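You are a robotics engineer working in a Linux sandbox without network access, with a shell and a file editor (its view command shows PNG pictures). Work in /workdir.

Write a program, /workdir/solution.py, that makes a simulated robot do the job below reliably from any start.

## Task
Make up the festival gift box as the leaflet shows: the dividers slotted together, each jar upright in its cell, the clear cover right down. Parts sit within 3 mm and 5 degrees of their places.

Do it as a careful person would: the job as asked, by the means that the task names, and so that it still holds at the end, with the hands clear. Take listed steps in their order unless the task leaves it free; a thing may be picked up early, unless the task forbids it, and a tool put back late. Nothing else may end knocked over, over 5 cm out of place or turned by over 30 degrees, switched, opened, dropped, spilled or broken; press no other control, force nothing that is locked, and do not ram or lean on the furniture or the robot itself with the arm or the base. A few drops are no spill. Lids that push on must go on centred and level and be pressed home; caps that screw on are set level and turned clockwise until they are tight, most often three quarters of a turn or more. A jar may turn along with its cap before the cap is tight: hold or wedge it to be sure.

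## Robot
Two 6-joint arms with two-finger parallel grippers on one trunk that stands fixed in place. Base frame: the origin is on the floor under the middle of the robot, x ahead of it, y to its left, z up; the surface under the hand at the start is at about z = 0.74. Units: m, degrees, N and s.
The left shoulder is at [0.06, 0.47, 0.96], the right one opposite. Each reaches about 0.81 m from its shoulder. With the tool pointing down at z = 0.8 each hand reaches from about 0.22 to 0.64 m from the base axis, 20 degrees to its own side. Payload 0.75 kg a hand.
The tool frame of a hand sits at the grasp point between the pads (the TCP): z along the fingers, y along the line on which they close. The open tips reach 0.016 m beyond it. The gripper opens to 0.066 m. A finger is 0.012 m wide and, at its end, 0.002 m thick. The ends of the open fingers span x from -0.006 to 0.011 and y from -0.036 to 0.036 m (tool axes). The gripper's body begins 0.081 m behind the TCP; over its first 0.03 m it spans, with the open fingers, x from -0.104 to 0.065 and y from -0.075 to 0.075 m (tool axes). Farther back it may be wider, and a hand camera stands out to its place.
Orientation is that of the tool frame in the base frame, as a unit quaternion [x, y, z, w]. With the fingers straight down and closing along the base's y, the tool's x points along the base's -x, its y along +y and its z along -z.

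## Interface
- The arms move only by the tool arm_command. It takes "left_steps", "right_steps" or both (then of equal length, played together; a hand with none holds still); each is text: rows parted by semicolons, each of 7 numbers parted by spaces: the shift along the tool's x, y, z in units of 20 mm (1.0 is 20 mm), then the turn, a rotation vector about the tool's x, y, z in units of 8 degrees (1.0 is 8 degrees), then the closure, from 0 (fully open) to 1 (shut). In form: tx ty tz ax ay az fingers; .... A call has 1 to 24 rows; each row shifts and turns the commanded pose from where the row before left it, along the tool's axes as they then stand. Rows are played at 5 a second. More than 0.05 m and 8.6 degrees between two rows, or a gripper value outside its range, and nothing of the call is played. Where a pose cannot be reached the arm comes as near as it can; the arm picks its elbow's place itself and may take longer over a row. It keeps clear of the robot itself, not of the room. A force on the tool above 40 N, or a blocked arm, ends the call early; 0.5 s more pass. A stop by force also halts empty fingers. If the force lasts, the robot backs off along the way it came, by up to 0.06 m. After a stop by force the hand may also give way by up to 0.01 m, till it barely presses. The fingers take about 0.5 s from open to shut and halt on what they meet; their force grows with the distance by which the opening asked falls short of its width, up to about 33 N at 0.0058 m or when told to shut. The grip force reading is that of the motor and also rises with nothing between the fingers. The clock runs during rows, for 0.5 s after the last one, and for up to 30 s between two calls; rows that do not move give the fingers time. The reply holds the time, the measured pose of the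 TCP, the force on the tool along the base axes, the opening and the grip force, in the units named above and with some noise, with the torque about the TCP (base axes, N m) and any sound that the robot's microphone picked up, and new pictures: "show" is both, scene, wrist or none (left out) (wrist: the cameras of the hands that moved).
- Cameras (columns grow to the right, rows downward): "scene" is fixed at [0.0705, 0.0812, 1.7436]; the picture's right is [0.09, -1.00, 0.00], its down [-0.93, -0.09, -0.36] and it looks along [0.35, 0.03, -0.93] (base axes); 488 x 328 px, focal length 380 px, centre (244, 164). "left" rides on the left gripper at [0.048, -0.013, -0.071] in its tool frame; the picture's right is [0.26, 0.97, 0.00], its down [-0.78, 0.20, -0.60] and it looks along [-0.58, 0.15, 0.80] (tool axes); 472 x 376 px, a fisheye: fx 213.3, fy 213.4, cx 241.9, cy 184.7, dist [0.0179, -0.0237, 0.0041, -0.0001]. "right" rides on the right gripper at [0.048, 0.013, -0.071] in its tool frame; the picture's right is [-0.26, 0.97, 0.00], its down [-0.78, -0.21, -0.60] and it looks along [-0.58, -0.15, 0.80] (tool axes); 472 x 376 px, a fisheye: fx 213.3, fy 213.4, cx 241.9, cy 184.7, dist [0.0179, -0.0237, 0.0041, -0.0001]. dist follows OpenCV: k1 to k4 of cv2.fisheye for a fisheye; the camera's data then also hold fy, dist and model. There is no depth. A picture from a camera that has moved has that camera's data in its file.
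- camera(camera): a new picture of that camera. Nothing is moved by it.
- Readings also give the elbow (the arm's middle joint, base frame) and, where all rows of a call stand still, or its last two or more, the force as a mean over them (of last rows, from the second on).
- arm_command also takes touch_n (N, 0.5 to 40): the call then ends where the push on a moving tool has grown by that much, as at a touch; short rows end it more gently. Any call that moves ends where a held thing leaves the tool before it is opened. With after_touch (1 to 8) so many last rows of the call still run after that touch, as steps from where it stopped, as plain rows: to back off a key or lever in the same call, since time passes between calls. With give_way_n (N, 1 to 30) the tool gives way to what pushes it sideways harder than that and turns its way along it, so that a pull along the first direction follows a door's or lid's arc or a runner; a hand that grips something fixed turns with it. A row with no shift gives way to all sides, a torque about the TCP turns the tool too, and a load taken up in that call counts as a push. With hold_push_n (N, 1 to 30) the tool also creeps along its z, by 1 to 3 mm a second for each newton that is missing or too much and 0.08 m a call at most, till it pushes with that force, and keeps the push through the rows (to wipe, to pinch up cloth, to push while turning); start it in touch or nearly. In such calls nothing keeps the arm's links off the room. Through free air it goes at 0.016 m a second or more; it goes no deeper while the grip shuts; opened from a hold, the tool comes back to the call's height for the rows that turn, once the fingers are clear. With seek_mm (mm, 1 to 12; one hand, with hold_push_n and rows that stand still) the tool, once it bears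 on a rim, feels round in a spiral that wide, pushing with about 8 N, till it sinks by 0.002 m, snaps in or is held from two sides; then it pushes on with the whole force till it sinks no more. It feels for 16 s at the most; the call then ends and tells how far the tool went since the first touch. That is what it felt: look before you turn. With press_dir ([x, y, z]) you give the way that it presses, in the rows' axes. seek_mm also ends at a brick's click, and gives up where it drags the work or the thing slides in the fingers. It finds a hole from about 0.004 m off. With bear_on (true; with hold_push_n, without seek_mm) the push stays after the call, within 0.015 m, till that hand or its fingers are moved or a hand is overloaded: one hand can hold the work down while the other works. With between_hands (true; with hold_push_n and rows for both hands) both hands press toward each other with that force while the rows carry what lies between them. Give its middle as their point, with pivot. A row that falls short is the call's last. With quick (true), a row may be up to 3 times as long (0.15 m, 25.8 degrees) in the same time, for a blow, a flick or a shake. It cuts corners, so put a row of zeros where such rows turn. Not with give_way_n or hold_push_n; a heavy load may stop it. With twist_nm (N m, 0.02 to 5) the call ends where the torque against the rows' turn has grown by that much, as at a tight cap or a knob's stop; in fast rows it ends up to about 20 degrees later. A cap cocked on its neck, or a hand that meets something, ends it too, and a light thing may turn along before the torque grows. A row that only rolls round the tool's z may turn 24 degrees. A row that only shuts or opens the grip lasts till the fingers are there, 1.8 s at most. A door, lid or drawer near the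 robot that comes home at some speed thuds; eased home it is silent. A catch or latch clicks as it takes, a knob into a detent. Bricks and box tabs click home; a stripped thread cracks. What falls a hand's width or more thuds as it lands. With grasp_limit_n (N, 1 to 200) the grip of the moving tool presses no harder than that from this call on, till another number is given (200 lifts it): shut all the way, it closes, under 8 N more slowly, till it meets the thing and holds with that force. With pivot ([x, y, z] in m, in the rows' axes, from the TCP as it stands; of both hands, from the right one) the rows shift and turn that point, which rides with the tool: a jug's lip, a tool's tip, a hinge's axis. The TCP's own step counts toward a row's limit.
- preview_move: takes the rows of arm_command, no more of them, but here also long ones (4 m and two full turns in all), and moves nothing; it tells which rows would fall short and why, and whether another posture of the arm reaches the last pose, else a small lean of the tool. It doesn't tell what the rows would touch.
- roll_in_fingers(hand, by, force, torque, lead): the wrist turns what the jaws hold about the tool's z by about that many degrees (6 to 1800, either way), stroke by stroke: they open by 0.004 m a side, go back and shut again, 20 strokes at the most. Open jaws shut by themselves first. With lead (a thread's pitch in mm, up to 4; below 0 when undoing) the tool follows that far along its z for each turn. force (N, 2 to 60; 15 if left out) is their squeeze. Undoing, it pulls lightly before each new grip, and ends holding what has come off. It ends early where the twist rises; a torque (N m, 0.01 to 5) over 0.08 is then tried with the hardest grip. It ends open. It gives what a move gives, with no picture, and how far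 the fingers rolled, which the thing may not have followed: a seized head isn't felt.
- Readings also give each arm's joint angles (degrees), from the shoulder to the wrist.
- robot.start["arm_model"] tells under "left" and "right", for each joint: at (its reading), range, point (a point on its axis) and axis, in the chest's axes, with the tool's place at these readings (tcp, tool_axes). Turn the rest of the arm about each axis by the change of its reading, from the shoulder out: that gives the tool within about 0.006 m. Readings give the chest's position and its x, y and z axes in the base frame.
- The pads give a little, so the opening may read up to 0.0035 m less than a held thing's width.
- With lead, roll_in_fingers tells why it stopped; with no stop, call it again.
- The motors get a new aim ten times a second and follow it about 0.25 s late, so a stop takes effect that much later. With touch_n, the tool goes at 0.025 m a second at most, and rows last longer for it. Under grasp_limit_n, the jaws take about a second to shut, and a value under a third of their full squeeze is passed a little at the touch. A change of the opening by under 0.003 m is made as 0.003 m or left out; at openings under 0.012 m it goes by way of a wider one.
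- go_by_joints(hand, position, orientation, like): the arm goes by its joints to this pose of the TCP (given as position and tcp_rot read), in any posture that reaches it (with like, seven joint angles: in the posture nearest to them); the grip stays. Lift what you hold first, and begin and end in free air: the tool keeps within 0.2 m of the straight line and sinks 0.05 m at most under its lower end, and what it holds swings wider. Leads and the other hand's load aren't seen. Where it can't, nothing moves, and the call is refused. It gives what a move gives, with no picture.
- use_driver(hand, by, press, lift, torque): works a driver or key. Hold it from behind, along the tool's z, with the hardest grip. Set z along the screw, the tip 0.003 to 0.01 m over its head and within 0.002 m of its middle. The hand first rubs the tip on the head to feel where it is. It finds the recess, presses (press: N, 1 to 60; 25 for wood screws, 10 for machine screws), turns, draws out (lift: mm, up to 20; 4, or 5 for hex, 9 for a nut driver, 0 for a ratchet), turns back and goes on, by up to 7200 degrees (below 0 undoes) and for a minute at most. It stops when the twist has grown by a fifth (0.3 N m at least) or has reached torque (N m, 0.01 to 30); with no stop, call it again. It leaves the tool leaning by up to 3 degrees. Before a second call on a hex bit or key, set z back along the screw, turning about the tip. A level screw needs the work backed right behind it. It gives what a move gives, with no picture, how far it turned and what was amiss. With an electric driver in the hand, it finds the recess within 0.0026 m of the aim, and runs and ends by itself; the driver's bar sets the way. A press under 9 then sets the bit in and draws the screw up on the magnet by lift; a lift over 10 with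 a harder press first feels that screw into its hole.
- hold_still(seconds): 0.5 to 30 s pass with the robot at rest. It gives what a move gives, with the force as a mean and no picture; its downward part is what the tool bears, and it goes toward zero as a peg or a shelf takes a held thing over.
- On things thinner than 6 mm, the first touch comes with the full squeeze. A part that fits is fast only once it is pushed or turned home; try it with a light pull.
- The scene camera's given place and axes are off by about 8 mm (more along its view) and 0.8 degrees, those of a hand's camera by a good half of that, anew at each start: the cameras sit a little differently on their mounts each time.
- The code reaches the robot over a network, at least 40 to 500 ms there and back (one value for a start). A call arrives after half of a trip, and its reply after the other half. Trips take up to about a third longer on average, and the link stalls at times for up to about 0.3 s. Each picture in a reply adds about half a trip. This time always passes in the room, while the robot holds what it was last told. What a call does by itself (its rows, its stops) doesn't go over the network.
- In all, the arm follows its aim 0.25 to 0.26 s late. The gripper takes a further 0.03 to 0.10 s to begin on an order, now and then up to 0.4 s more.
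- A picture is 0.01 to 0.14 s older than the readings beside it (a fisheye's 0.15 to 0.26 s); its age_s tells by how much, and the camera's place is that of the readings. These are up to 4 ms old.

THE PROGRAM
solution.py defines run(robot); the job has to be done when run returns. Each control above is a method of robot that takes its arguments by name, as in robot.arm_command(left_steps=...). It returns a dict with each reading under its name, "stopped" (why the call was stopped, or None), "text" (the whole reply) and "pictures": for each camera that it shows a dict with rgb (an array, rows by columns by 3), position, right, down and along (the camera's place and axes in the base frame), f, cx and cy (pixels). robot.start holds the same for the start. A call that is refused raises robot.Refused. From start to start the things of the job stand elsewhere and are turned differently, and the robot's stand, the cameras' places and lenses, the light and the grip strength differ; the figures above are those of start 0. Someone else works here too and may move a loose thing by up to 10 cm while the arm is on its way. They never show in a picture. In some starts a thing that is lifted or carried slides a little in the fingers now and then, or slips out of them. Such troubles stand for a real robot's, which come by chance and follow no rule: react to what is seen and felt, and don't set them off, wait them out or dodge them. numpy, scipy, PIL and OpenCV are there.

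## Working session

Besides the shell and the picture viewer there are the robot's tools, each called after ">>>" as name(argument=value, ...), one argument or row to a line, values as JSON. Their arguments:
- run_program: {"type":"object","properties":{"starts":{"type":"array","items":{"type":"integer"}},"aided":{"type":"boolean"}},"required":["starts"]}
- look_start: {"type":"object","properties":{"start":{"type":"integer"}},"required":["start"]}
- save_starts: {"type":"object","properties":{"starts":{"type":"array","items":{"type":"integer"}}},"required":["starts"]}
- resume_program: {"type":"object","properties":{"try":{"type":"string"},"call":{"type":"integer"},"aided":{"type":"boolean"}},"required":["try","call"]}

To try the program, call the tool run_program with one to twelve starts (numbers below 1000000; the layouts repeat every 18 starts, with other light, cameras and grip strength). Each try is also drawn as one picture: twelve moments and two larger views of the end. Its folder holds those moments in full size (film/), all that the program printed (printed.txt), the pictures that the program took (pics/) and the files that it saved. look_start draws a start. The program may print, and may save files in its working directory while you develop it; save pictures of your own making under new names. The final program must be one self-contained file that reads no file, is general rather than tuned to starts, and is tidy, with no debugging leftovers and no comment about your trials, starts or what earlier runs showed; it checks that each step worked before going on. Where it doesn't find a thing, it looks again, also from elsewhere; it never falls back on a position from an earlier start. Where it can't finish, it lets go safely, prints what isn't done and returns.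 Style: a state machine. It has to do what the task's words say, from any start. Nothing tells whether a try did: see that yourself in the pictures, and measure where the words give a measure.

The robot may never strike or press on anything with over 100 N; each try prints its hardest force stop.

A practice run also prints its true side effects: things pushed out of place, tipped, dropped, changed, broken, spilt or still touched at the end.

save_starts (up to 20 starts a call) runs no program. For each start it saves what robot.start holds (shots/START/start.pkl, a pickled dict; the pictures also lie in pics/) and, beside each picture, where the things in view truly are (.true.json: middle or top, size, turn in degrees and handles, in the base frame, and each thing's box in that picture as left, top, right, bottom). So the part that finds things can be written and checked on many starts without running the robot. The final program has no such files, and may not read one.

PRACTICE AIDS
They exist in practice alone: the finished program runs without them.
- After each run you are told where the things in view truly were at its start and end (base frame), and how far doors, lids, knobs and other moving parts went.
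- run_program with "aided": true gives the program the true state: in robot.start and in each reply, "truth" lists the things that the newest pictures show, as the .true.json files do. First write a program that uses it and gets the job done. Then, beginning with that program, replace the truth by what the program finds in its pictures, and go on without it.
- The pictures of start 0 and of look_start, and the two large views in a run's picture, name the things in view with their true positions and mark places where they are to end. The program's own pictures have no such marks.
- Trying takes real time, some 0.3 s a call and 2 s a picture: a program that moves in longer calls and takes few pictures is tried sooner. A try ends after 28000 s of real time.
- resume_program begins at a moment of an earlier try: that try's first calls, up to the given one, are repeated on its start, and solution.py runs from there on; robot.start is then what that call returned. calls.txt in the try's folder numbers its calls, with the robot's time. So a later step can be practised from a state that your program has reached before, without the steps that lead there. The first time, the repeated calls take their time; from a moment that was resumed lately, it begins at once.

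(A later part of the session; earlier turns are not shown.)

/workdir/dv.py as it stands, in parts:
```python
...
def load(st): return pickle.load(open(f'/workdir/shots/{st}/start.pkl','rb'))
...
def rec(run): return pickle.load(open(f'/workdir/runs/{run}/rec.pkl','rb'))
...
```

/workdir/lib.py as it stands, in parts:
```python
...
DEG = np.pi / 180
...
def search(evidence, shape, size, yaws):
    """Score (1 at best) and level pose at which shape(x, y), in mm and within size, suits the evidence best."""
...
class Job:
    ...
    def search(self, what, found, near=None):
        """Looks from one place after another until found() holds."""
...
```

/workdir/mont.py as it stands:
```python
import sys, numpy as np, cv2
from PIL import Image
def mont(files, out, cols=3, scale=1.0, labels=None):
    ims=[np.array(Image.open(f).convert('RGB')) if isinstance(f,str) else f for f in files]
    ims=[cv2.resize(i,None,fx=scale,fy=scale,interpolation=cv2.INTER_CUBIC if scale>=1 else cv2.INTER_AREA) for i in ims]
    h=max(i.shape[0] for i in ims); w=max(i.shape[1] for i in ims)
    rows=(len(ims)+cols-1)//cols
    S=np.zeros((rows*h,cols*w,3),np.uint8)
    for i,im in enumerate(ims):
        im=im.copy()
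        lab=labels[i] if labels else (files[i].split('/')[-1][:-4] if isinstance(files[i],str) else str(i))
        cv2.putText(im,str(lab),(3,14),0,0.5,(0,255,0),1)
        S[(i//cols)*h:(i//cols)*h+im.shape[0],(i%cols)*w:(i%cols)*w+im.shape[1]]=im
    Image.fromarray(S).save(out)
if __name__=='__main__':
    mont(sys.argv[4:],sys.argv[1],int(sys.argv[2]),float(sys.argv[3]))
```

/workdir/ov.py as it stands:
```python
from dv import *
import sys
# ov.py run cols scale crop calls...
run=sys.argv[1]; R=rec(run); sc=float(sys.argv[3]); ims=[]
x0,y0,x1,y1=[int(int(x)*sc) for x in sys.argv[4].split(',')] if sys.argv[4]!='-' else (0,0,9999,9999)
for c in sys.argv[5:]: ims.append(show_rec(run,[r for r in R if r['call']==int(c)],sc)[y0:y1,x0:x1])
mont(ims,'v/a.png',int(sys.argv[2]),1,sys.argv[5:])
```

>>> run_program(
  starts=[2,5,12,17,9,18],
  aided=true,
)

```text
start 2: the program ran to its end; ended at 804 s after 421 calls; force stops 0; side effects: none; picture: runs/013_start2/film.png
truly, at the start (base frame, m): gift box middle [0.484, 0.145, 0.757], turned 1.0 degrees; card divider middle [0.278, -0.116, 0.764], turned -89.0 degrees; card divider middle [0.313, -0.116, 0.764], turned -89.0 degrees; card divider middle [0.348, -0.115, 0.764], turned -89.0 degrees; card divider middle [0.383, -0.115, 0.764], turned -89.0 degrees; aloo sev jar middle [0.402, 0.383, 0.77], turned -114.0 degrees; ratlami sev jar middle [0.469, 0.453, 0.77], turned -77.0 degrees; aloo sev jar middle [0.333, 0.45, 0.77], turned -90.0 degrees; ratlami sev jar middle [0.336, 0.314, 0.77], turned -103.0 degrees; gathiya jar middle [0.472, 0.317, 0.77], turned -66.0 degrees; ratlami sev jar middle [0.47, 0.385, 0.77], turned -79.0 degrees; aloo sev jar middle [0.334, 0.382,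 0.77], turned -92.0 degrees; ratlami sev jar middle [0.404, 0.315, 0.77], turned -105.0 degrees; aloo sev jar middle [0.401, 0.451, 0.77], turned -68.0 degrees; clear cover middle [0.519, -0.199, 0.788], turned -169.0 degrees; divider board middle [0.428, -0.114, 0.749], turned -89.0 degrees
truly, at the end (base frame, m): gift box middle [0.336, 0.09, 0.757], turned 0.0 degrees; card divider middle [0.336, 0.116, 0.759], turned 0.0 degrees; card divider middle [0.336, 0.063, 0.759], turned 0.0 degrees; card divider middle [0.309, 0.09, 0.759], turned -90.0 degrees; card divider middle [0.363, 0.089, 0.759], turned -90.0 degrees; aloo sev jar middle [0.282, 0.037, 0.771], turned -117.0 degrees; ratlami sev jar middle [0.336, 0.143, 0.771], turned -80.0 degrees; aloo sev jar middle [0.283, 0.144, 0.771], turned -93.0 degrees; ratlami sev jar middle [0.336, 0.037, 0.771], turned -100.0 degrees; gathiya jar middle [0.336, 0.09, 0.771], turned -61.0 degrees; ratlami sev jar middle [0.282, 0.09, 0.771], turned -83.0 degrees; aloo sev jar middle [0.388, 0.036, 0.771], turned -90.0 degrees; ratlami sev jar middle [0.389, 0.09, 0.771], turned -107.0 degrees; aloo sev jar middle [0.39, 0.143, 0.771], turned -71.0 degrees; clear cover middle [0.336, 0.09, 0.784], turned 180.0 degrees; jar tray middle [0.402, 0.383, 0.746], turned -89.0 degrees
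Setback: the box is not where it was
Setback: the box is not where it was
Setback: the box is not where it was
Setback: the box is not where it was
Setback: the box is not where it was
real 920 cpu 36

start 5: the program ran to its end; ended at 375 s after 223 calls; force stops 0; side effects: gift divider3 is still touched; picture: runs/013_start5/film.png
truly, at the start (base frame, m): gift box middle [0.544, 0.041, 0.757], turned -20.0 degrees; card divider middle [0.33, -0.202, 0.764], turned -90.0 degrees; card divider middle [0.365, -0.202, 0.764], turned -90.0 degrees; card divider middle [0.4, -0.202, 0.764], turned -90.0 degrees; card divider middle [0.435, -0.203, 0.764], turned -90.0 degrees; aloo sev jar middle [0.452, 0.296, 0.77], turned -118.0 degrees; ratlami sev jar middle [0.524, 0.36, 0.77], turned -81.0 degrees; aloo sev jar middle [0.388, 0.368, 0.77], turned -94.0 degrees; ratlami sev jar middle [0.366, 0.241, 0.77], turned -7.0 degrees; gathiya jar middle [0.516, 0.224, 0.77], turned -70.0 degrees; ratlami sev jar middle [0.52, 0.292, 0.77], turned -83.0 degrees; aloo sev jar middle [0.384, 0.3, 0.77], turned -96.0 degrees; ratlami sev jar middle [0.448, 0.228, 0.77], turned -109.0 degrees; aloo sev jar middle [0.456, 0.364, 0.77], turned -72.0 degrees; clear cover middle [0.571, -0.201, 0.789], turned -176.0 degrees; jar tray middle [0.452, 0.296, 0.746], turned -93.0 degrees
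truly, at the end (base frame, m): gift box middle [0.44, 0.066, 0.757], turned 10.0 degrees; card divider middle [0.435, 0.092, 0.759], turned -170.0 degrees; card divider middle [0.444, 0.04, 0.759], turned -170.0 degrees; card divider middle [0.411, 0.059, 0.857], turned -80.0 degrees; card divider middle [0.433, -0.203, 0.764], turned -91.0 degrees; aloo sev jar middle [0.452, 0.296, 0.77], turned -118.0 degrees; ratlami sev jar middle [0.524, 0.36, 0.77], turned -81.0 degrees; aloo sev jar middle [0.388, 0.368, 0.77], turned -94.0 degrees; ratlami sev jar middle [0.366, 0.241, 0.77], turned -7.0 degrees; gathiya jar middle [0.516, 0.224, 0.77], turned -70.0 degrees; ratlami sev jar middle [0.52, 0.292, 0.77], turned -83.0 degrees; aloo sev jar middle [0.384, 0.3, 0.77], turned -96.0 degrees; ratlami sev jar middle [0.448, 0.228, 0.77], turned -109.0 degrees; aloo sev jar middle [0.456, 0.364, 0.77], turned -72.0 degrees; clear cover middle [0.569, -0.201, 0.789], turned -176.0 degrees; divider board middle [0.478, -0.203, 0.749], turned -91.0 degrees
Setback: the divider does not go down
Setback: the divider does not go down
Setback: the divider does not go down
Setback: the divider does not go down
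Setback: row 3 steps farther than a row can; nothing moved
Setback: the right arm cannot reach there
Setback: the right arm cannot reach there
Setback: the right arm cannot reach there
real 545 cpu 29

start 12: the program ran to its end; ended at 458 s after 233 calls; force stops 0; side effects: gift divider4 is still touched; picture: runs/013_start12/film.png
truly, at the start (base frame, m): gift box middle [0.485, 0.099, 0.757], turned -81.0 degrees; card divider middle [0.264, -0.159, 0.764], turned -96.0 degrees; card divider middle [0.299, -0.163, 0.764], turned -96.0 degrees; card divider middle [0.334, -0.167, 0.764], turned -96.0 degrees; card divider middle [0.369, -0.171, 0.764], turned -96.0 degrees; aloo sev jar middle [0.426, 0.35, 0.77], turned -115.0 degrees; ratlami sev jar middle [0.494, 0.418, 0.77], turned -78.0 degrees; aloo sev jar middle [0.358, 0.418, 0.77], turned -91.0 degrees; ratlami sev jar middle [0.358, 0.282, 0.77], turned -104.0 degrees; gathiya jar middle [0.494, 0.282, 0.77], turned -67.0 degrees; ratlami sev jar middle [0.494, 0.35, 0.77], turned -80.0 degrees; aloo sev jar middle [0.358, 0.35, 0.77], turned -93.0 degrees; ratlami sev jar middle [0.426, 0.282, 0.77], turned -106.0 degrees; aloo sev jar middle [0.426, 0.418, 0.77], turned -69.0 degrees; clear cover middle [0.48, -0.268, 0.789], turned -3.0 degrees; jar tray middle [0.426, 0.35, 0.746], turned -90.0 degrees
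truly, at the end (base frame, m): gift box middle [0.401, 0.068, 0.757], turned -93.0 degrees; card divider middle [0.402, 0.095, 0.759], turned -3.0 degrees; card divider middle [0.4, 0.042, 0.759], turned 177.0 degrees; card divider middle [0.375, 0.069, 0.759], turned -93.0 degrees; card divider middle [0.429, 0.067, 0.785], turned -94.0 degrees; aloo sev jar middle [0.426, 0.35, 0.77], turned -115.0 degrees; ratlami sev jar middle [0.494, 0.418, 0.77], turned -78.0 degrees; aloo sev jar middle [0.358, 0.418, 0.77], turned -91.0 degrees; ratlami sev jar middle [0.358, 0.282, 0.77], turned -104.0 degrees; gathiya jar middle [0.494, 0.282, 0.77], turned -67.0 degrees; ratlami sev jar middle [0.494, 0.35, 0.77], turned -80.0 degrees; aloo sev jar middle [0.358, 0.35, 0.77], turned -93.0 degrees; ratlami sev jar middle [0.426, 0.282, 0.77], turned -106.0 degrees; aloo sev jar middle [0.426, 0.418, 0.77], turned -69.0 degrees; clear cover middle [0.483, -0.269, 0.789], turned -4.0 degrees; divider board middle [0.414, -0.176, 0.749], turned -96.0 degrees
Setback: the divider does not go down
Setback: the divider does not enter its groove
Setback: the right arm cannot reach there
Setback: the right arm cannot reach there
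Setback: the right arm cannot reach there
Setback: the right arm cannot reach there
Setback: the right arm cannot reach there
Setback: the right arm cannot reach there
real 639 cpu 20

start 17: the program ran to its end; ended at 856 s after 442 calls; force stops 0; side effects: gift cover is still touched; picture: runs/013_start17/film.png
truly, at the start (base frame, m): gift box middle [0.514, 0.08, 0.757], turned -5.0 degrees; card divider middle [0.331, -0.16, 0.764], turned -90.0 degrees; card divider middle [0.366, -0.16, 0.764], turned -90.0 degrees; card divider middle [0.401, -0.16, 0.764], turned -90.0 degrees; card divider middle [0.436, -0.16, 0.764], turned -90.0 degrees; aloo sev jar middle [0.465, 0.334, 0.77], turned -109.0 degrees; ratlami sev jar middle [0.525, 0.409, 0.77], turned -72.0 degrees; aloo sev jar middle [0.39, 0.394, 0.77], turned -85.0 degrees; ratlami sev jar middle [0.405, 0.258, 0.77], turned -98.0 degrees; gathiya jar middle [0.54, 0.274, 0.77], turned -61.0 degrees; ratlami sev jar middle [0.533, 0.341, 0.77], turned -74.0 degrees; aloo sev jar middle [0.397, 0.326, 0.77], turned -87.0 degrees; ratlami sev jar middle [0.473, 0.266, 0.77], turned -100.0 degrees; aloo sev jar middle [0.457, 0.401, 0.77], turned -63.0 degrees; clear cover middle [0.554, -0.16, 0.789], turned -90.0 degrees; divider board middle [0.481, -0.16, 0.749], turned -90.0 degrees
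truly, at the end (base frame, m): gift box middle [0.372, 0.199, 0.757], turned 0.0 degrees; card divider middle [0.372, 0.225, 0.759], turned 0.0 degrees; card divider middle [0.372, 0.172, 0.759], turned -180.0 degrees; card divider middle [0.345, 0.198, 0.759], turned -90.0 degrees; card divider middle [0.398, 0.199, 0.759], turned -90.0 degrees; aloo sev jar middle [0.319, 0.144, 0.771], turned -104.0 degrees; ratlami sev jar middle [0.371, 0.252, 0.771], turned -68.0 degrees; aloo sev jar middle [0.318, 0.251, 0.771], turned -86.0 degrees; ratlami sev jar middle [0.372, 0.144, 0.771], turned -110.0 degrees; gathiya jar middle [0.372, 0.201, 0.771], turned -63.0 degrees; ratlami sev jar middle [0.318, 0.198, 0.771], turned -73.0 degrees; aloo sev jar middle [0.425, 0.15, 0.776], turned -100.0 degrees; ratlami sev jar middle [0.424, 0.202, 0.771], turned -101.0 degrees; aloo sev jar middle [0.425, 0.251, 0.771], turned -57.0 degrees; clear cover middle [0.403, 0.058, 0.862], turned -87.0 degrees; divider board middle [0.479, -0.161, 0.749], turned -90.0 degrees
Setback: the box is not where it was
Setback: the box is not where it was
Setback: the box is not where it was
Setback: the box is not where it was
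Setback: the box is not where it was
Setback: the box is not where it was
Setback: the box is not where it was
Setback: the box is not where it was
real 985 cpu 34

start 9: the program ran to its end; ended at 780 s after 422 calls; force stops 0; side effects: gift cover is still touched; picture: runs/013_start9/film.png
truly, at the start (base frame, m): gift box middle [0.533, 0.061, 0.757], turned -85.0 degrees; card divider middle [0.336, -0.229, 0.764], turned -81.0 degrees; card divider middle [0.37, -0.224, 0.764], turned -81.0 degrees; card divider middle [0.405, -0.218, 0.764], turned -81.0 degrees; card divider middle [0.44, -0.213, 0.764], turned -81.0 degrees; aloo sev jar middle [0.438, 0.299, 0.77], turned -109.0 degrees; ratlami sev jar middle [0.499, 0.374, 0.77], turned -72.0 degrees; aloo sev jar middle [0.363, 0.36, 0.77], turned -85.0 degrees; ratlami sev jar middle [0.378, 0.225, 0.77], turned -98.0 degrees; gathiya jar middle [0.513, 0.239, 0.77], turned -61.0 degrees; ratlami sev jar middle [0.506, 0.306, 0.77], turned -74.0 degrees; aloo sev jar middle [0.37, 0.292, 0.77], turned -87.0 degrees; ratlami sev jar middle [0.445, 0.232, 0.77], turned -100.0 degrees; aloo sev jar middle [0.431, 0.367, 0.77], turned -63.0 degrees; clear cover middle [0.556, -0.195, 0.789], turned -81.0 degrees; divider board middle [0.484, -0.206, 0.749], turned -81.0 degrees
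truly, at the end (base frame, m): gift box middle [0.371, 0.115, 0.757], turned -86.0 degrees; card divider middle [0.369, 0.142, 0.759], turned -176.0 degrees; card divider middle [0.373, 0.089, 0.759], turned -176.0 degrees; card divider middle [0.344, 0.113, 0.759], turned -86.0 degrees; card divider middle [0.398, 0.117, 0.759], turned -86.0 degrees; aloo sev jar middle [0.428, 0.066, 0.771], turned -115.0 degrees; ratlami sev jar middle [0.367, 0.168, 0.771], turned -85.0 degrees; aloo sev jar middle [0.314, 0.163, 0.771], turned -96.0 degrees; ratlami sev jar middle [0.372, 0.061, 0.771], turned -119.0 degrees; gathiya jar middle [0.371, 0.118, 0.771], turned -65.0 degrees; ratlami sev jar middle [0.318, 0.11, 0.771], turned -84.0 degrees; aloo sev jar middle [0.322, 0.058, 0.771], turned -98.0 degrees; ratlami sev jar middle [0.423, 0.118, 0.771], turned -110.0 degrees; aloo sev jar middle [0.42, 0.171, 0.771], turned -68.0 degrees; clear cover middle [0.402, 0.04, 0.861], turned -77.0 degrees; jar tray middle [0.438, 0.324, 0.746], turned -86.0 degrees
Setback: a thing is not where it was
Setback: the box is not where it was
Setback: the box is not where it was
Setback: the box is not where it was
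Setback: the box is not where it was
Setback: the box is not where it was
Setback: the box is not where it was
Setback: the box is not where it was
real 878 cpu 35

start 18: the program ran to its end; ended at 787 s after 498 calls; force stops 0; side effects: none; picture: runs/013_start18/film.png
truly, at the start (base frame, m): gift box middle [0.461, 0.048, 0.757], turned -90.0 degrees; card divider middle [0.281, -0.218, 0.764], turned -90.0 degrees; card divider middle [0.316, -0.218, 0.764], turned -90.0 degrees; card divider middle [0.351, -0.218, 0.764], turned -90.0 degrees; card divider middle [0.386, -0.218, 0.764], turned -90.0 degrees; aloo sev jar middle [0.392, 0.283, 0.77], turned -109.0 degrees; ratlami sev jar middle [0.453, 0.357, 0.77], turned -72.0 degrees; aloo sev jar middle [0.317, 0.344, 0.77], turned -85.0 degrees; ratlami sev jar middle [0.331, 0.209, 0.77], turned -98.0 degrees; gathiya jar middle [0.466, 0.222, 0.77], turned -61.0 degrees; ratlami sev jar middle [0.459, 0.29, 0.77], turned -74.0 degrees; aloo sev jar middle [0.324, 0.277, 0.77], turned -87.0 degrees; ratlami sev jar middle [0.398, 0.215, 0.77], turned -100.0 degrees; aloo sev jar middle [0.385, 0.351, 0.77], turned -63.0 degrees; clear cover middle [0.514, -0.223, 0.789], turned -173.0 degrees; divider board middle [0.431, -0.218, 0.749], turned -90.0 degrees
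truly, at the end (base frame, m): gift box middle [0.343, 0.053, 0.757], turned -83.0 degrees; card divider middle [0.34, 0.079, 0.759], turned -173.0 degrees; card divider middle [0.346, 0.027, 0.759], turned -173.0 degrees; card divider middle [0.317, 0.049, 0.759], turned -83.0 degrees; card divider middle [0.37, 0.056, 0.759], turned -83.0 degrees; aloo sev jar middle [0.403, 0.007, 0.771], turned -109.0 degrees; ratlami sev jar middle [0.339, 0.107, 0.771], turned -75.0 degrees; aloo sev jar middle [0.284, 0.1, 0.771], turned -89.0 degrees; ratlami sev jar middle [0.35, -0.002, 0.771], turned -103.0 degrees; gathiya jar middle [0.344, 0.053, 0.771], turned -58.0 degrees; ratlami sev jar middle [0.291, 0.046, 0.771], turned -75.0 degrees; aloo sev jar middle [0.296, -0.005, 0.771], turned -91.0 degrees; ratlami sev jar middle [0.397, 0.059, 0.771], turned -103.0 degrees; aloo sev jar middle [0.39, 0.112, 0.771], turned -62.0 degrees; clear cover middle [0.343, 0.052, 0.784], turned -173.0 degrees; jar tray middle [0.392, 0.283, 0.746], turned -84.0 degrees
Setback: the divider does not go down
Setback: a thing is not where it was
real 935 cpu 38
```

```bash
cd /workdir && cat > lg.py <<'E'
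import sys,re
# lg.py run from to [pattern]
run,a,b=sys.argv[1],int(sys.argv[2]),int(sys.argv[3]); pat=sys.argv[4] if len(sys.argv)>4 else '.'
for l in open(f'/workdir/runs/{run}/log.txt'):
    w=l.split()
    if w and w[0].isdigit() and a<=int(w[0])<=b and re.search(pat,l): print(re.sub(r'\[ +','[',re.sub(' +',' ',l.rstrip())).replace(' ]',']')[:135])
E
python3 lg.py 013_start5 100 175 'offset|TROUBLE|state|STOP' ; echo; python3 lg.py 013_start12 150 233 'offset|TROUBLE|state|STOP' | head -24
```

```text
106 191 state seat_divider
108 196 offset [-2.1 -2.18 66.22 -1. -0.32 -0.65]
111 199 offset [-0.26 0.16 41.45 0.13 -1.84 0.01]
114 203 offset [1.11 0.14 32.4 0.23 -3.8 -0.01]
117 207 offset [-0.65 0.83 24.8 -0.05 -0.07 0.04]
119 209 offset [-0.18 0.51 17.98 0.14 0.26 0.08]
121 212 offset [0.17 0.78 8.06 0.1 -0.07 0.01] UNSEEN
123 214 offset [0.67 -0.16 3.58 -0.36 -0.47 -0.07] UNSEEN
125 218 offset [0.51 0.38 3.6 -0.17 -0.57 0.08] UNSEEN
127 222 offset [0.49 -0.01 3.75 -0.15 -0.35 -0.16] UNSEEN
129 226 offset [-0.36 -0.17 3.38 -0.43 -0.36 -0.13] UNSEEN
131 230 offset [-0.38 -0.03 3.21 -0.59 -0.26 -0.12] UNSEEN
131 230 TROUBLE the divider does not go down
131 230 state recover
132 235 state seat_divider
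134 236 offset [-1.17 0.53 65.27 -0.03 0.34 0.03]
136 238 offset [0.74 0.54 41.33 0.08 -2.4 0.19]
141 246 offset [0.28 0.41 28.97 0.25 -3.43 0.08]
144 250 offset [-1.22 0.43 23.35 0.03 -0. -0.14]
146 252 offset [0.35 0.17 17.73 0.07 -0.01 0.09]
148 254 offset [-0.08 0.01 7.78 0.11 0.03 -0.06] UNSEEN
150 256 offset [-0.06 0.17 4.56 -0.27 -0.03 -0.06] UNSEEN
152 260 offset [0.97 0.25 5.27 -0.46 -0.55 0.01] UNSEEN
154 264 offset [0.26 0.15 4.92 -0.26 -0.24 -0.11] UNSEEN
156 268 offset [0.16 0.37 4.7 -0.33 -0.27 0.04] UNSEEN
158 272 offset [-0.03 0.41 4.69 -0.29 -0.34 -0.03] UNSEEN
158 272 TROUBLE the divider does not go down
158 272 state recover
159 277 state seat_divider
161 278 offset [-1.53 -0. 66.45 0.07 0.54 -0.23]
163 280 offset [-0. -1.17 39.43 0.05 -2.23 -0.12]
166 284 offset [1.27 -0.55 38.76 0.01 -3.4 -0.35]
171 291 offset [-0.14 0.8 29.28 -0.12 -3.27 0.32]
174 295 offset [-1.49 1.15 24.18 0.3 -0.04 -0.05]

157 318 state seat_divider
159 323 offset [-1.07 -2.71 58.16 -0.36 0.56 -0.6]
162 327 offset [-0.11 1.02 44.41 0.02 -2.6 -0.18]
169 340 offset [-0.78 0.35 36.39 -0.48 -4.23 -0.13]
172 345 offset [-0.34 1.15 29.07 0.06 -3.01 -0.04] UNSEEN
176 352 offset [-0.41 0.88 29.09 -0.13 -0.71 0.03]
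182 363 offset [0.11 0.76 27.03 -0.06 -0.6 0.11] UNSEEN
184 366 offset [0.03 0.83 16.39 0.01 0.07 0.22] UNSEEN
186 369 offset [-1.02 0.85 3.43 0.16 0.59 0.01] UNSEEN
188 372 offset [-0.36 0.99 3.38 0.15 -0.1 0.2] UNSEEN
190 376 offset [0.2 0.02 4.3 -0.35 -0.62 0.1] UNSEEN
192 380 offset [-0.28 0.4 3.45 -0.13 -0.22 0.12] UNSEEN
194 385 offset [-0.03 0.38 3.66 -0.18 -0.28 0.13] UNSEEN
196 389 offset [-0.62 1.04 3.6 -0.29 -0.34 0.08] UNSEEN
196 389 TROUBLE the divider does not go down
196 389 state recover
197 394 state seat_divider
199 396 offset [1.62 -1.12 72.57 -0.17 -0.26 0.09]
201 399 offset [0.37 -0.67 41.63 0.01 -2.67 -0.35]
207 410 offset [-0.94 1.45 25.54 0.4 -2.57 0.35] UNSEEN
212 419 offset [1.06 0.13 30.59 -0.07 -1. -0.17]
219 432 offset [0.2 0.1 31.5 -0.24 -1.08 -0.14]
224 441 offset [2.5 -0.24 33.5 -0.27 -1.1 -0.54]
227 446 offset [2.61 -0.39 38.03 -0.27 -1.21 0.01]
```

```bash
cd /workdir && python3 lg.py 013_start5 117 123 ; python3 lg.py 013_start12 170 186 'see|offset|measure'; python3 ov.py 013_start5 4 3 170,70,300,200 114 119 121 123 && cp v/a.png v/b.png && python3 ov.py 013_start12 4 3 170,70,300,200 172 182 184 186 && python3 -c "
from PIL import Image
a=Image.open('/workdir/v/b.png');b=Image.open('/workdir/v/a.png');c=Image.new('RGB',(a.width,a.height*2));c.paste(a,(0,0));c.paste(b,(0,a.height));c.save('/workdir/v/a.png')"
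```

```text
117 207 measure r Packed: sh 0.70 sup 253 sur 0.1 [-0.1 -0.1 0.1 0.01 0.1 0.06] [408.9 35.7 740.1 6.9]
117 207 see r Solid:card sh 0.54 sup 55 sur 0.2 [0.14 -0.04 0.85 0. 0.24 -0.01] [382.5 32.1 769.9 96.9]
117 207 offset [-0.65 0.83 24.8 -0.05 -0.07 0.04]
118 209 move r C 8 [388.9 -16.6 790.7] err [-0.59 -0.18 0.87] [-0.01 0.04 0.03] F [1.3, 3.0, -1.1]
119 209 measure r Packed: sh 0.72 sup 257 sur 0.1 [-0.13 -0.06 0.16 -0.05 0.06 -0.02] [408.8 35.7 740.2 6.8]
119 209 see r Solid:card sh 0.43 sup 43 sur 0.0 [-0.07 -0.01 0.18 0.07 0.32 0.01] [382.7 32.5 763. 96.9]
119 209 offset [-0.18 0.51 17.98 0.14 0.26 0.08]
120 212 move r C 10 [388.6 -16.8 780.4] err [-0.62 -0.28 -0.08] [0.13 0.19 0.04] F [1.3, 1.9, -1.2]
121 212 measure r Packed: sh 0.66 sup 232 sur 0.1 [-0.03 -0.29 0.09 0.03 0.12 0.03] [408.9 35.5 740.1 6.9]
121 212 see r Solid:card sh 0.29 sup 30 sur 0.7 [-1.22 -0.04 -0.91 0.04 0.65 -0.04] [382.5 31.2 752. 96.7]
121 212 see r Solid:card sh 0.30 sup 31 sur 0.1 [-1.84 -0.04 -0.16 0.05 1.16 -0.07] [382.6 30.6 752.8 96.7]
121 212 offset [0.17 0.78 8.06 0.1 -0.07 0.01] UNSEEN
122 214 move r C 10 [390.1 -15.8 775.7] err [0.73 1.02 4.76] [0.48 -0.29 0.07] F [0.9, 2.7, 3.1]
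123 214 measure r Packed: sh 0.68 sup 238 sur 0.5 [0.79 0.47 0.13 0. 0.13 0.15] [409.7 36.1 740.1 7.]
123 214 see r Solid:card sh 0.17 sup 17 sur 0.1 [-0.58 0.02 -0.29 -0.01 0.2 0.01] [383.8 33.3 748.3 96.8]
123 214 see r Solid:card sh 0.15 sup 16 sur 0.1 [-1.18 0.09 0.49 -0. 0.69 -0.02] [383.8 32.7 749.1 96.8]
123 214 offset [0.67 -0.16 3.58 -0.36 -0.47 -0.07] UNSEEN
172 345 measure r Packed: sh 0.58 sup 235 sur 0.2 [0.42 0.55 0.12 0.02 -0.04 0.12] [391.9 62.9 740.1 -5.6]
172 345 see r Solid:card sh 0.30 sup 29 sur 0.2 [0.37 0.05 0.16 -0.08 0.07 0.12] [417.8 60. 773.9 84.4]
172 345 see r Solid:card sh 0.31 sup 30 sur 0.8 [-0.22 0.41 4.22 -0.61 -1.23 0.28] [417.4 59.2 777.9 84.5]
172 345 offset [-0.34 1.15 29.07 0.06 -3.01 -0.04] UNSEEN
176 352 measure r Packed: sh 0.58 sup 236 sur 1.1 [1.3 0.1 -0.35 -0.06 -0.05 0.33] [393.1 62.7 739.7 -5.3]
176 352 see r Solid:card sh 0.35 sup 34 sur 0.3 [-0.07 0.11 -0.12 -0.01 -0.06 0.17] [419.8 60. 772.5 84.6]
176 352 offset [-0.41 0.88 29.09 -0.13 -0.71 0.03]
182 363 measure r Packed: sh 0.59 sup 238 sur 0.7 [1.17 -0.02 -0.09 -0.04 -0.05 0.25] [393.9 62.7 739.9 -5.2]
182 363 see r Solid:card sh 0.33 sup 33 sur 0.2 [0.45 -0.03 0.33 0.04 -0.64 -0.03] [420.5 60.3 771.7 84.9]
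182 363 see r Solid:card sh 0.33 sup 32 sur 0.1 [0.5 0.07 1.4 0.05 -1.38 0.02] [420.4 60.4 772.7 84.9]
182 363 offset [0.11 0.76 27.03 -0.06 -0.6 0.11] UNSEEN
184 366 measure r Packed: sh 0.57 sup 217 sur 0.2 [0.53 0.49 0.12 -0.01 0.02 0.12] [394.2 63.2 740.1 -5.1]
184 366 see r Solid:card sh 0.30 sup 30 sur 0.5 [-0.13 0.07 0.1 -0.01 -1.14 -0.17] [420.5 60.2 761.5 84.8]
184 366 see r Solid:card sh 0.31 sup 31 sur 0.2 [0.95 0.11 1.91 0.09 -1.67 0.04] [420.6 61.3 763.3 85.]
184 366 offset [0.03 0.83 16.39 0.01 0.07 0.22] UNSEEN
186 369 measure r Packed: sh 0.57 sup 196 sur 0.5 [0.09 -0.94 0.41 0.09 0.1 -0.03] [394.1 62.2 740.4 -5.2]
186 369 see r Solid:card sh 0.27 sup 27 sur 0.0 [-0.02 0.03 -0.09 -0.03 -0.18 0.01] [420.4 58.2 748.7 84.9]
186 369 see r Solid:card sh 0.28 sup 28 sur 0.1 [0.95 0.07 0.95 -0.16 0.91 -0.13] [420.5 59.2 749.8 84.7]
186 369 offset [-1.02 0.85 3.43 0.16 0.59 0.01] UNSEEN
```

View /workdir/v/a.png

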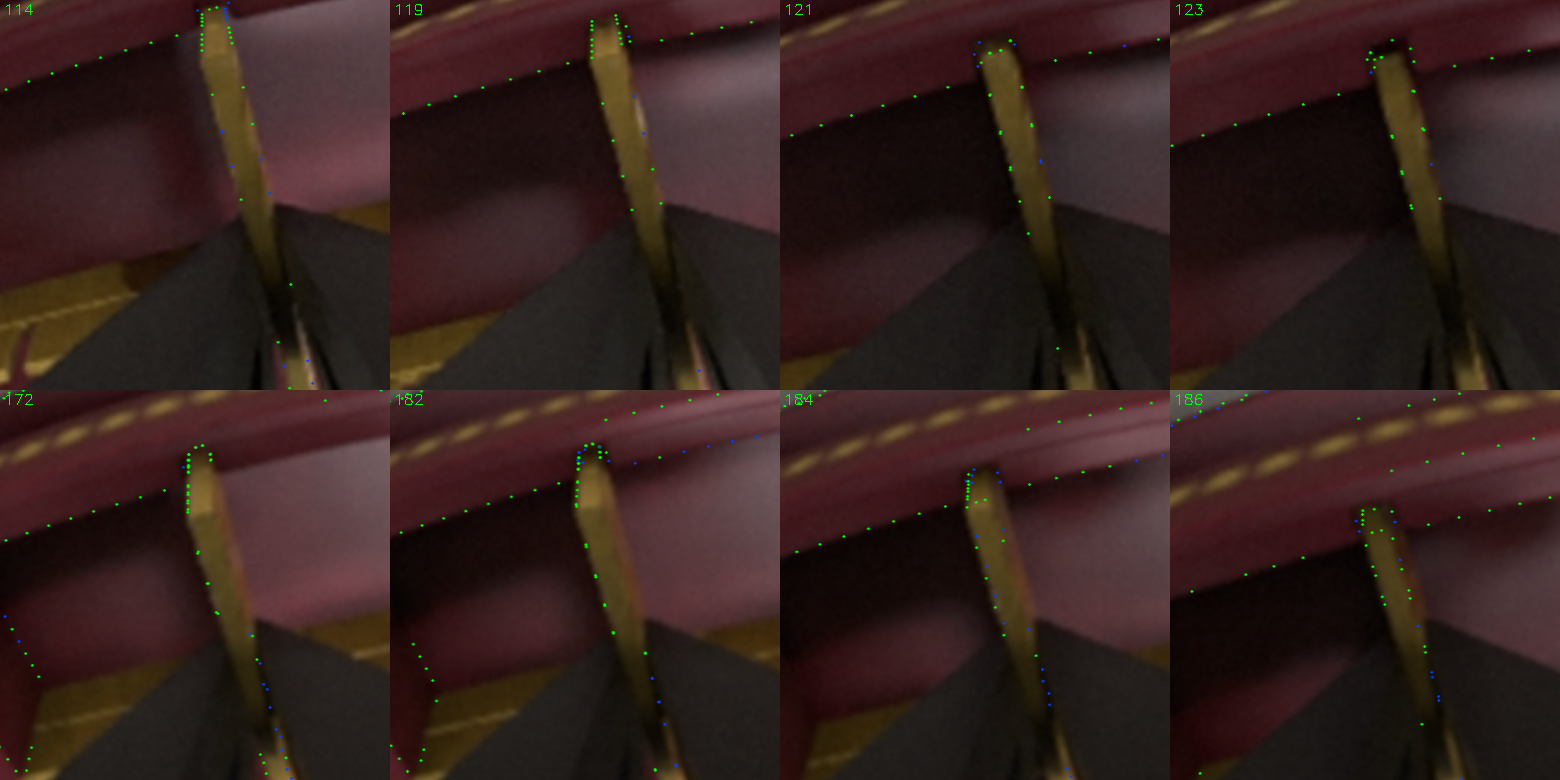

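```bash
cd /workdir && for s in 17 9 2 18; do echo "== $s"; grep -E "TROUBLE|goal|fetch_cover" runs/013_start$s/log.txt | cut -c1-70 | head -5 | tr '\n' ';'; echo; python3 - <<E
import pickle,numpy as np
from dv import *
R=[r for r in rec('013_start$s') if r['model'].startswith('Packed') and r['truth']]
last=None
for r in R:
    T={t['name']+str(i):t for i,t in enumerate(r['truth']['things'] if isinstance(r['truth'],dict) else r['truth'])}
    b=[t for t in T.values() if t['name']=='gift box']
    if b:
        c=np.array(b[0]['centre'][:2])*1000
        if last is None or np.linalg.norm(c-last)>6: print(r['call'],r['side'][0],c,b[0]['yaw'],end=' | '); last=c
print()
E
done; python3 lg.py 013_start9 395 408 'measure|see|offset|TROU'
```

```text
== 17
15 44 goal [419.2  76.  740.    0. ] 19.0 42.03;27 70 goal [419.6  76.  740.    0. ] 19.0 20.0;408 792 state fetch_cover;421 822 TROUBLE the box is not where it was;424 827 TROUBLE the box is not where it was;
0 l [514.  80.] -5.0 | 27 l [422.  74.] 0.0 | 139 r [417.  69.] -1.0 | 421 r [373. 190.] -1.0 | 433 r [372. 198.] 0.0 | 
== 9
15 44 goal [417.4  44.  740.   12. ] 18.0 52.36;29 72 goal [417.7  44.  740.   12. ] 18.0 18.0;276 519 TROUBLE a thing is not where it was;393 728 state fetch_cover;404 754 TROUBLE the box is not where it was;
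0 l [533.  61.] -85.0 | 29 l [412.  46.] -78.0 | 90 r [407.  42.] -77.0 | 100 r [400.  41.] -78.0 | 404 r [371. 115.] -86.0 | 
== 2
15 43 goal [350.9  92.  740.    0. ] 13.3 37.57;28 70 goal [352.4  92.  740.    0. ] 13.3 13.3;359 689 state fetch_cover;376 726 TROUBLE the box is not where it was;383 737 TROUBLE the box is not where it was;
0 l [484. 145.] 1.0 | 28 l [346.  95.] 1.0 | 93 l [340.  96.] 0.0 | 379 r [336.  90.] 0.0 | 
== 18
14 38 goal [354.6  44.  740.    6. ] 6.0 31.0;26 60 goal [354.8  44.  740.    6. ] 6.0 6.0;75 138 TROUBLE the divider does not go down;310 497 TROUBLE a thing is not where it was;472 740 state fetch_cover;
0 l [461.  48.] -90.0 | 26 l [357.  49.] -83.0 | 71 r [350.  49.] -83.0 | 145 r [344.  48.] -83.0 | 155 r [343.  54.] -84.0 | 
396 738 see r Cover: sh 0.81 sup 146 sur 1.3 [0.69 6.61 0.27 0.22 0.5 0.33] [563.8 -192.7 751.3 9.3]
398 741 see r Cover: sh 0.68 sup 113 sur 0.1 [0.06 -0.33 0.89 0.09 -0.03 0.01] [563.9 -193. 752.1 9.3]
400 744 see r Cover: sh 0.72 sup 104 sur 0.0 [-0.94 0.07 0.22 -0.1 0.18 0.06] [563. -193.1 752.4 9.4]
404 754 measure r Packed: sh 0.01 sup 12 sur 0.3 [-0.49 0.72 0.13 -0.02 -0.01 0.02] [405.1 41.2 740.1 13.1]
404 754 TROUBLE the box is not where it was
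407 758 measure r Packed: sh 0.02 sup 17 sur 0.3 [0.18 0.85 0.15 -0.02 -0. -0.03] [405.7 41.5 740.1 13.]
407 758 TROUBLE the box is not where it was
```

```bash
cd /workdir && python3 lg.py 013_start9 400 404 'move|grip'; python3 lg.py 013_start17 418 421 'move'; python3 lg.py 013_start2 372 384 'measure|offset|TROU|move' ; for s in 9 18; do python3 lg.py 013_start$s 0 999 | grep -B3 "a thing is not"; done; python3 lg.py 013_start18 55 76 'offset'; for s in 2 9 17 18; do grep placed runs/013_start$s/log.txt | cut -d'[' -f2 | tr -s ' ' | tr '\n' ' '; echo; done
```

```text
401 746 grip 38.8
402 749 move r C 40 [566. -190. 864.7] err [-0.39 -0.47 -3.7] [-0.08 0.08 -0.16] F [9.9, 4.7, -1.6]
403 754 move r 285 [409.9 44.2 897.6] err [1.66 -0.57 0.57] [-0.43 -0.32 -0.04] F [-5.8, -9.0, -3.6]
418 816 move r C 40 [557.6 -150.4 865.7] err [-1.61 -0.84 -2.74] [-0.32 0.6 -0.04] F [-4.4, -2.6, -3.0]
419 820 move r 266 [423.2 70.6 900.] err [5.53 -2.65 2.59] [-0.51 -0.91 -0.28] F [-7.1, -11.0, -2.1]
420 822 move r 7 [421.2 71.7 899.3] err [3.59 -1.59 1.89] [-0.07 -0.47 -0.24] F [-4.4, -9.6, -0.9]
372 720 move r 35 [343.2 92.8 861.5] err [-0.37 0.39 2.79] [0.2 -0.08 -0.12] F [0.5, 0.8, -0.5]
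373 722 move r 3 [342.9 92.3 859.5] err [-0.67 -0.12 0.81] [0.15 0. 0.02] F [-2.6, -5.2, -2.3]
374 722 measure r Packed: sh 0.40 sup 327 sur 0.3 [-0. 0.31 0.21 -0.17 0. -0.06] [341.2 88.6 740.2 -1.2]
374 722 offset [-0.66 -0.08 39.97 0.07 0.02 0.04]
375 726 move r C 17 [343.6 91.3 842.5] err [0.06 -1.05 -0.] [0.02 0.11 -0.05] F [-3.5, -7.2, -2.3]
376 726 measure r Packed: sh 0.35 sup 266 sur 0.3 [-0.42 0.19 0.52 -0.09 0.06 -0.06] [340.7 88.7 740.5 -1.3]
376 726 TROUBLE the box is not where it was
377 729 move r C 33 [343.7 90.2 875.7] err [0.13 -1.13 0.65] [0.26 0.15 -0.04] F [-0.9, -2.1, -1.1]
378 731 move r 21 [343.2 91.4 894.1] err [-0.33 -1.17 -2.34] [-0.01 0.01 0.26] F [-2.0, -2.8, -2.0]
379 731 measure r Packed: sh 0.40 sup 339 sur 1.1 [-0.65 -1.25 -0.14 -0.24 -0.04 0.16] [340.5 87.2 739.9 -1.]
379 731 offset [0.33 0.16 74.95 0.08 -0.01 0.05]
380 734 move r 36 [343.2 91.4 858.6] err [0.27 0.08 0.37] [0.14 -0.01 -0.08] F [4.3, 8.5, -0.1]
381 734 measure r Packed: sh 0.39 sup 319 sur 0.4 [-0.7 0.02 -0.01 -0.16 0.01 0.02] [340. 87.8 740. -1.1]
381 734 offset [0.84 -0.04 39.31 0.12 -0.02 -0.05]
382 737 move r C 16 [343.1 91.2 844.5] err [0.62 -0.4 2.21] [0. -0.08 -0.15] F [2.0, 4.2, 0.1]
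383 737 measure r Packed: sh 0.35 sup 268 sur 0.4 [-0.47 0.31 -0.08 0.04 0.13 0.18] [340. 88.2 739.9 -0.9]
383 737 TROUBLE the box is not where it was
384 740 move r C 30 [342.2 91.9 874.] err [-0.92 0.68 -0.95] [0.1 0.19 0.11] F [4.2, 7.4, -0.4]
275 519 move l 48 [504.8 371.7 820.] err [-1.36 -0.9 -0.96] [-0.03 0.06 -0.38] F [-2.8, 1.0, -1.8]
276 519 see l Lid:orange sh 0.01 sup 1 sur 0.2 [1.77 -1.02 0.43 -0. -0.01 0.] [504.5 372.4 795.2 -32.5]
276 519 see l Lid:blue sh 0.81 sup 76 sur 1.6 [-0.47 -4.39 -1.36 0.37 -0.21 -0.] [442. 298.1 794.6 -0.]
276 519 TROUBLE a thing is not where it was
310 497 see l Lid:orange sh 0.04 sup 3 sur 0.4 [-0.51 2.99 -0. -0.01 -0. -0.] [460.4 288.2 794.4 -34.6]
310 497 see l Lid:orange sh 0.76 sup 73 sur 0.9 [3.29 1.56 -0.6 0.12 0.09 0.] [453.3 354.1 795.4 0.]
310 497 see l Lid:orange sh 0.68 sup 53 sur 0.5 [-1.49 -2.09 -1.01 -0.13 0.03 0.] [441. 260.4 795. -0.]
310 497 TROUBLE a thing is not where it was
59 114 offset [-0. -0.9 26.55 -0.25 0.06 0.12]
61 116 offset [0.64 -0.33 17.6 0.08 -0.38 -0.06]
63 118 offset [1.07 -0.14 10.45 0.32 -0.6 0.34]
65 122 offset [1.62 -0.14 9.54 0.01 -0.33 0.08]
67 124 offset [1.04 -0.13 2.4 0.18 -0.46 -0.06]
69 128 offset [1.69 -0.61 5.37 0.04 -0.58 0.03]
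71 131 offset [0.72 -0.09 1.04 -0.06 -0.43 0.16]
73 135 offset [1.21 -0.32 1.23 0.17 -0.37 0.01]
75 138 offset [1.51 -0.73 2.43 0.16 -0.44 0.01]
 0.1 -0.68 -0.31]  0.01 0.14 -0.37]  0.5 -0.31 -0.46] -1.01 0.12 -0.72] -0.13 0.41 -0.51] -0.47 -0.76 -0.97] -0.88 -0.42 -1.06]  0.4 -0.29 -0.7 ] -0.53 -0.13 -1.04] 1.58 0.37 0.88 0.77 0.36 1.56 1.58 1.18 1.6 0.76 1.18 2.29] 
 0.87 -0.66 -0.25]  1.45 -0.6 -0.44]  0.31 -0.97 -0.48]  0.63 -0.73 -0.55]  0.84 0.25 -0.37]  1.37 -0.41 -0.81]  0.08 0.16 -0.91]  1.14 -0.61 -0.78]  0.96 -0.55 -0.88] 
 0.74 -1.14 -0.28] -0.79 -0.12 -0.53] -0.13 -0.64 -0.58] -0.37 0.17 -0.58] -0.46 0.25 -0.65] -0.96 0.07 -0.74]  0.01 -0.86 -0.91]  1.02 -0.47 -0.8 ] -0.37 -0.14 -0.89] 
 0.86 0.03 -0.46]  1. -1.77 -0.8 ]  0.98 0.52 -0.57]  0.23 -0.42 -0.72]  1.69 1.33 -0.49]  1.58 0.32 -1. ]  0.03 1.23 -0.95]  0.06 0.19 -0.98] -0.12 0.83 -0.98]  0.26 -0.68 1.26 0.12 -0.68 2.11 0.26 -0.54 1.22 0.12 -0.54 2.06] 
```

```bash
cd /workdir && cat > m1.py <<'E'
from dv import *
import sys
def moves(run): return pickle.load(open(f'/workdir/runs/{run}/moves.pkl','rb'))
if __name__=='__main__':
    M=moves(sys.argv[1]); j=int(sys.argv[2]); a,b=int(sys.argv[3]),int(sys.argv[4])
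    print('call n  move  lead-q1  relax-q1  err  | centre half | F')
    for m in M:
        if a<=m['call']<=b and m.get('want') is not None:
            c=m['commands']; print(m['call'],'C' if not m['free'] else ' ',len(c),'%6.2f %6.2f %6.2f %6.2f | %5.2f %5.2f'%(*(np.array([m['want'][j]-m['q0'][j],c[-2,j]-m['q1'][j],c[-1,j]-m['q1'][j],m['q1'][j]-m['want'][j],*m['band'][j]])/DEG),),m['F'])
E
python3 m1.py 013_start18 1 25 100
```

```text
call n  move  lead-q1  relax-q1  err  | centre half | F
30   7   8.11   1.32   0.64  -0.34 | -0.23  1.22 [-0.4, 0.0, 1.1]
31   5   0.34   1.28   0.57  -0.08 | -0.05  1.25 [-0.5, -0.3, 0.7]
33   8   5.36   1.09   0.34   0.14 | -0.02  1.25 [0.5, 0.2, 0.4]
36 C 7  -4.22  -0.79  -0.08   0.53 | -0.08  1.24 [-0.3, 1.4, -2.1]
40   6   0.09   0.33  -1.25   0.06 | -0.85  1.24 [-3.3, -10.2, -2.0]
41   5  -0.06  -2.39  -1.11  -0.11 | -0.89  1.24 [4.4, 11.7, 0.9]
42   5   0.11   0.21  -1.36   0.14 | -0.89  1.24 [4.7, 13.2, -2.1]
43   5  -0.14  -2.00  -0.44  -0.84 | -0.94  1.23 [-3.0, -8.0, -0.5]
44   5   0.84   0.19  -1.02   0.14 | -0.55  0.87 [3.5, 9.4, 0.5]
46   6  -0.33  -2.26  -1.08   0.17 | -0.58  0.85 [3.8, 10.8, -0.9]
47   5  -0.17  -2.00  -0.78  -0.18 | -0.63  0.89 [3.1, 11.2, -1.6]
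48   5   0.18   0.51  -0.68  -0.24 | -0.59  0.86 [2.9, 8.1, 0.1]
49 C 6   0.77   0.40  -0.84  -0.03 | -0.53  0.91 [-3.4, -10.2, -0.5]
51   6  -0.67  -1.97  -0.74  -0.12 | -0.53  0.91 [-3.3, -9.6, -1.1]
52 C 7   0.65   0.29  -0.93   0.09 | -0.51  0.89 [-1.8, -8.0, -1.5]
54   5  -0.29  -2.22  -1.01   0.18 | -0.51  0.89 [-1.3, -4.0, -1.5]
55   5  -0.18  -1.83  -0.59  -0.28 | -0.55  0.91 [-3.8, -11.2, -0.7]
56   5   0.28   0.30  -0.91   0.09 | -0.49  0.88 [4.5, 11.3, 0.0]
57   5  -0.09  -2.09  -0.91   0.06 | -0.52  0.86 [2.7, 7.2, -0.1]
58 C 8   1.59   0.49  -0.72  -0.15 | -0.53  0.87 [2.7, 9.0, -0.8]
60 C 7   0.74   0.51  -0.69  -0.18 | -0.53  0.87 [-0.6, -4.8, 0.3]
62 C 7   1.06   0.58  -0.63  -0.24 | -0.53  0.87 [0.5, -0.3, -1.2]
64 C 13   0.87   0.40  -0.82  -0.06 | -0.53  0.87 [2.5, 9.9, 0.4]
66 C 8   0.96   1.17  -0.05  -0.83 | -0.53  0.87 [-4.6, -12.0, 0.3]
68 C 14   0.65   0.87  -0.35  -0.53 | -0.53  0.87 [0.1, 2.0, 0.7]
70 C 14   0.64   0.24  -0.98   0.10 | -0.53  0.87 [4.5, 11.2, -0.2]
72 C 13   0.35   0.90  -0.32  -0.56 | -0.53  0.87 [3.7, 10.5, -1.2]
74 C 13   0.54   0.95  -0.27  -0.62 | -0.53  0.87 [2.0, 8.0, -0.2]
76 C 16  -5.19  -1.47  -0.26  -0.60 | -0.53  0.87 [-4.5, -10.3, -3.5]
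77   6   2.04   0.16  -1.04   0.17 | -0.53  0.87 [-4.9, -13.8, -1.5]
79   6  -0.57  -1.95  -0.77  -0.21 | -0.65  0.84 [1.0, 2.1, -0.2]
80   5   0.21   0.49  -0.63  -0.24 | -0.54  0.79 [1.7, 6.4, -0.4]
81   5   0.24   0.59  -0.59  -0.21 | -0.46  0.84 [3.8, 5.2, -0.5]
82   5   0.21   0.60  -0.60  -0.14 | -0.41  0.87 [-4.2, -9.6, -1.4]
83   5   0.14   0.50  -0.73   0.02 | -0.38  0.89 [-3.2, -10.3, -2.2]
85   6  -0.08  -1.76  -0.63  -0.08 | -0.38  0.89 [1.9, 5.2, -1.0]
86   5   0.08   0.59  -0.63  -0.09 | -0.38  0.89 [-3.8, -9.8, -1.6]
87   5   0.09   0.41  -0.82   0.13 | -0.36  0.90 [0.0, -2.5, -1.2]
88   5  -0.13  -1.85  -0.64  -0.08 | -0.39  0.88 [4.4, 12.0, -0.6]
89 C 6   0.59   0.94  -0.26  -0.44 | -0.36  0.86 [-3.7, -11.7, -0.9]
91   5  -0.31  -1.89  -0.70   0.00 | -0.36  0.86 [0.2, 1.4, -2.2]
92   5  -0.00  -0.79  -0.71   0.02 | -0.36  0.86 [3.1, 10.2, 0.1]
93   5  -0.02  -1.08  -0.79   0.10 | -0.36  0.86 [-2.6, -8.3, -3.1]
94   5  -0.10  -1.97  -0.78   0.08 | -0.36  0.86 [1.3, 3.6, -0.4]
95   5  -0.08  -1.87  -0.66  -0.05 | -0.38  0.88 [5.3, 11.6, -0.1]
96 C 6   0.56   0.62  -0.58  -0.12 | -0.37  0.87 [-3.1, -8.7, -1.5]
98   5   0.22   0.69  -0.51  -0.20 | -0.37  0.87 [-1.5, -6.9, -0.9]
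99   5   0.20   0.61  -0.64  -0.01 | -0.31  0.92 [5.1, 12.2, 4.1]
100   5   0.01  -0.49  -0.58  -0.06 | -0.31  0.92 [-2.6, -6.0, -1.2]
```

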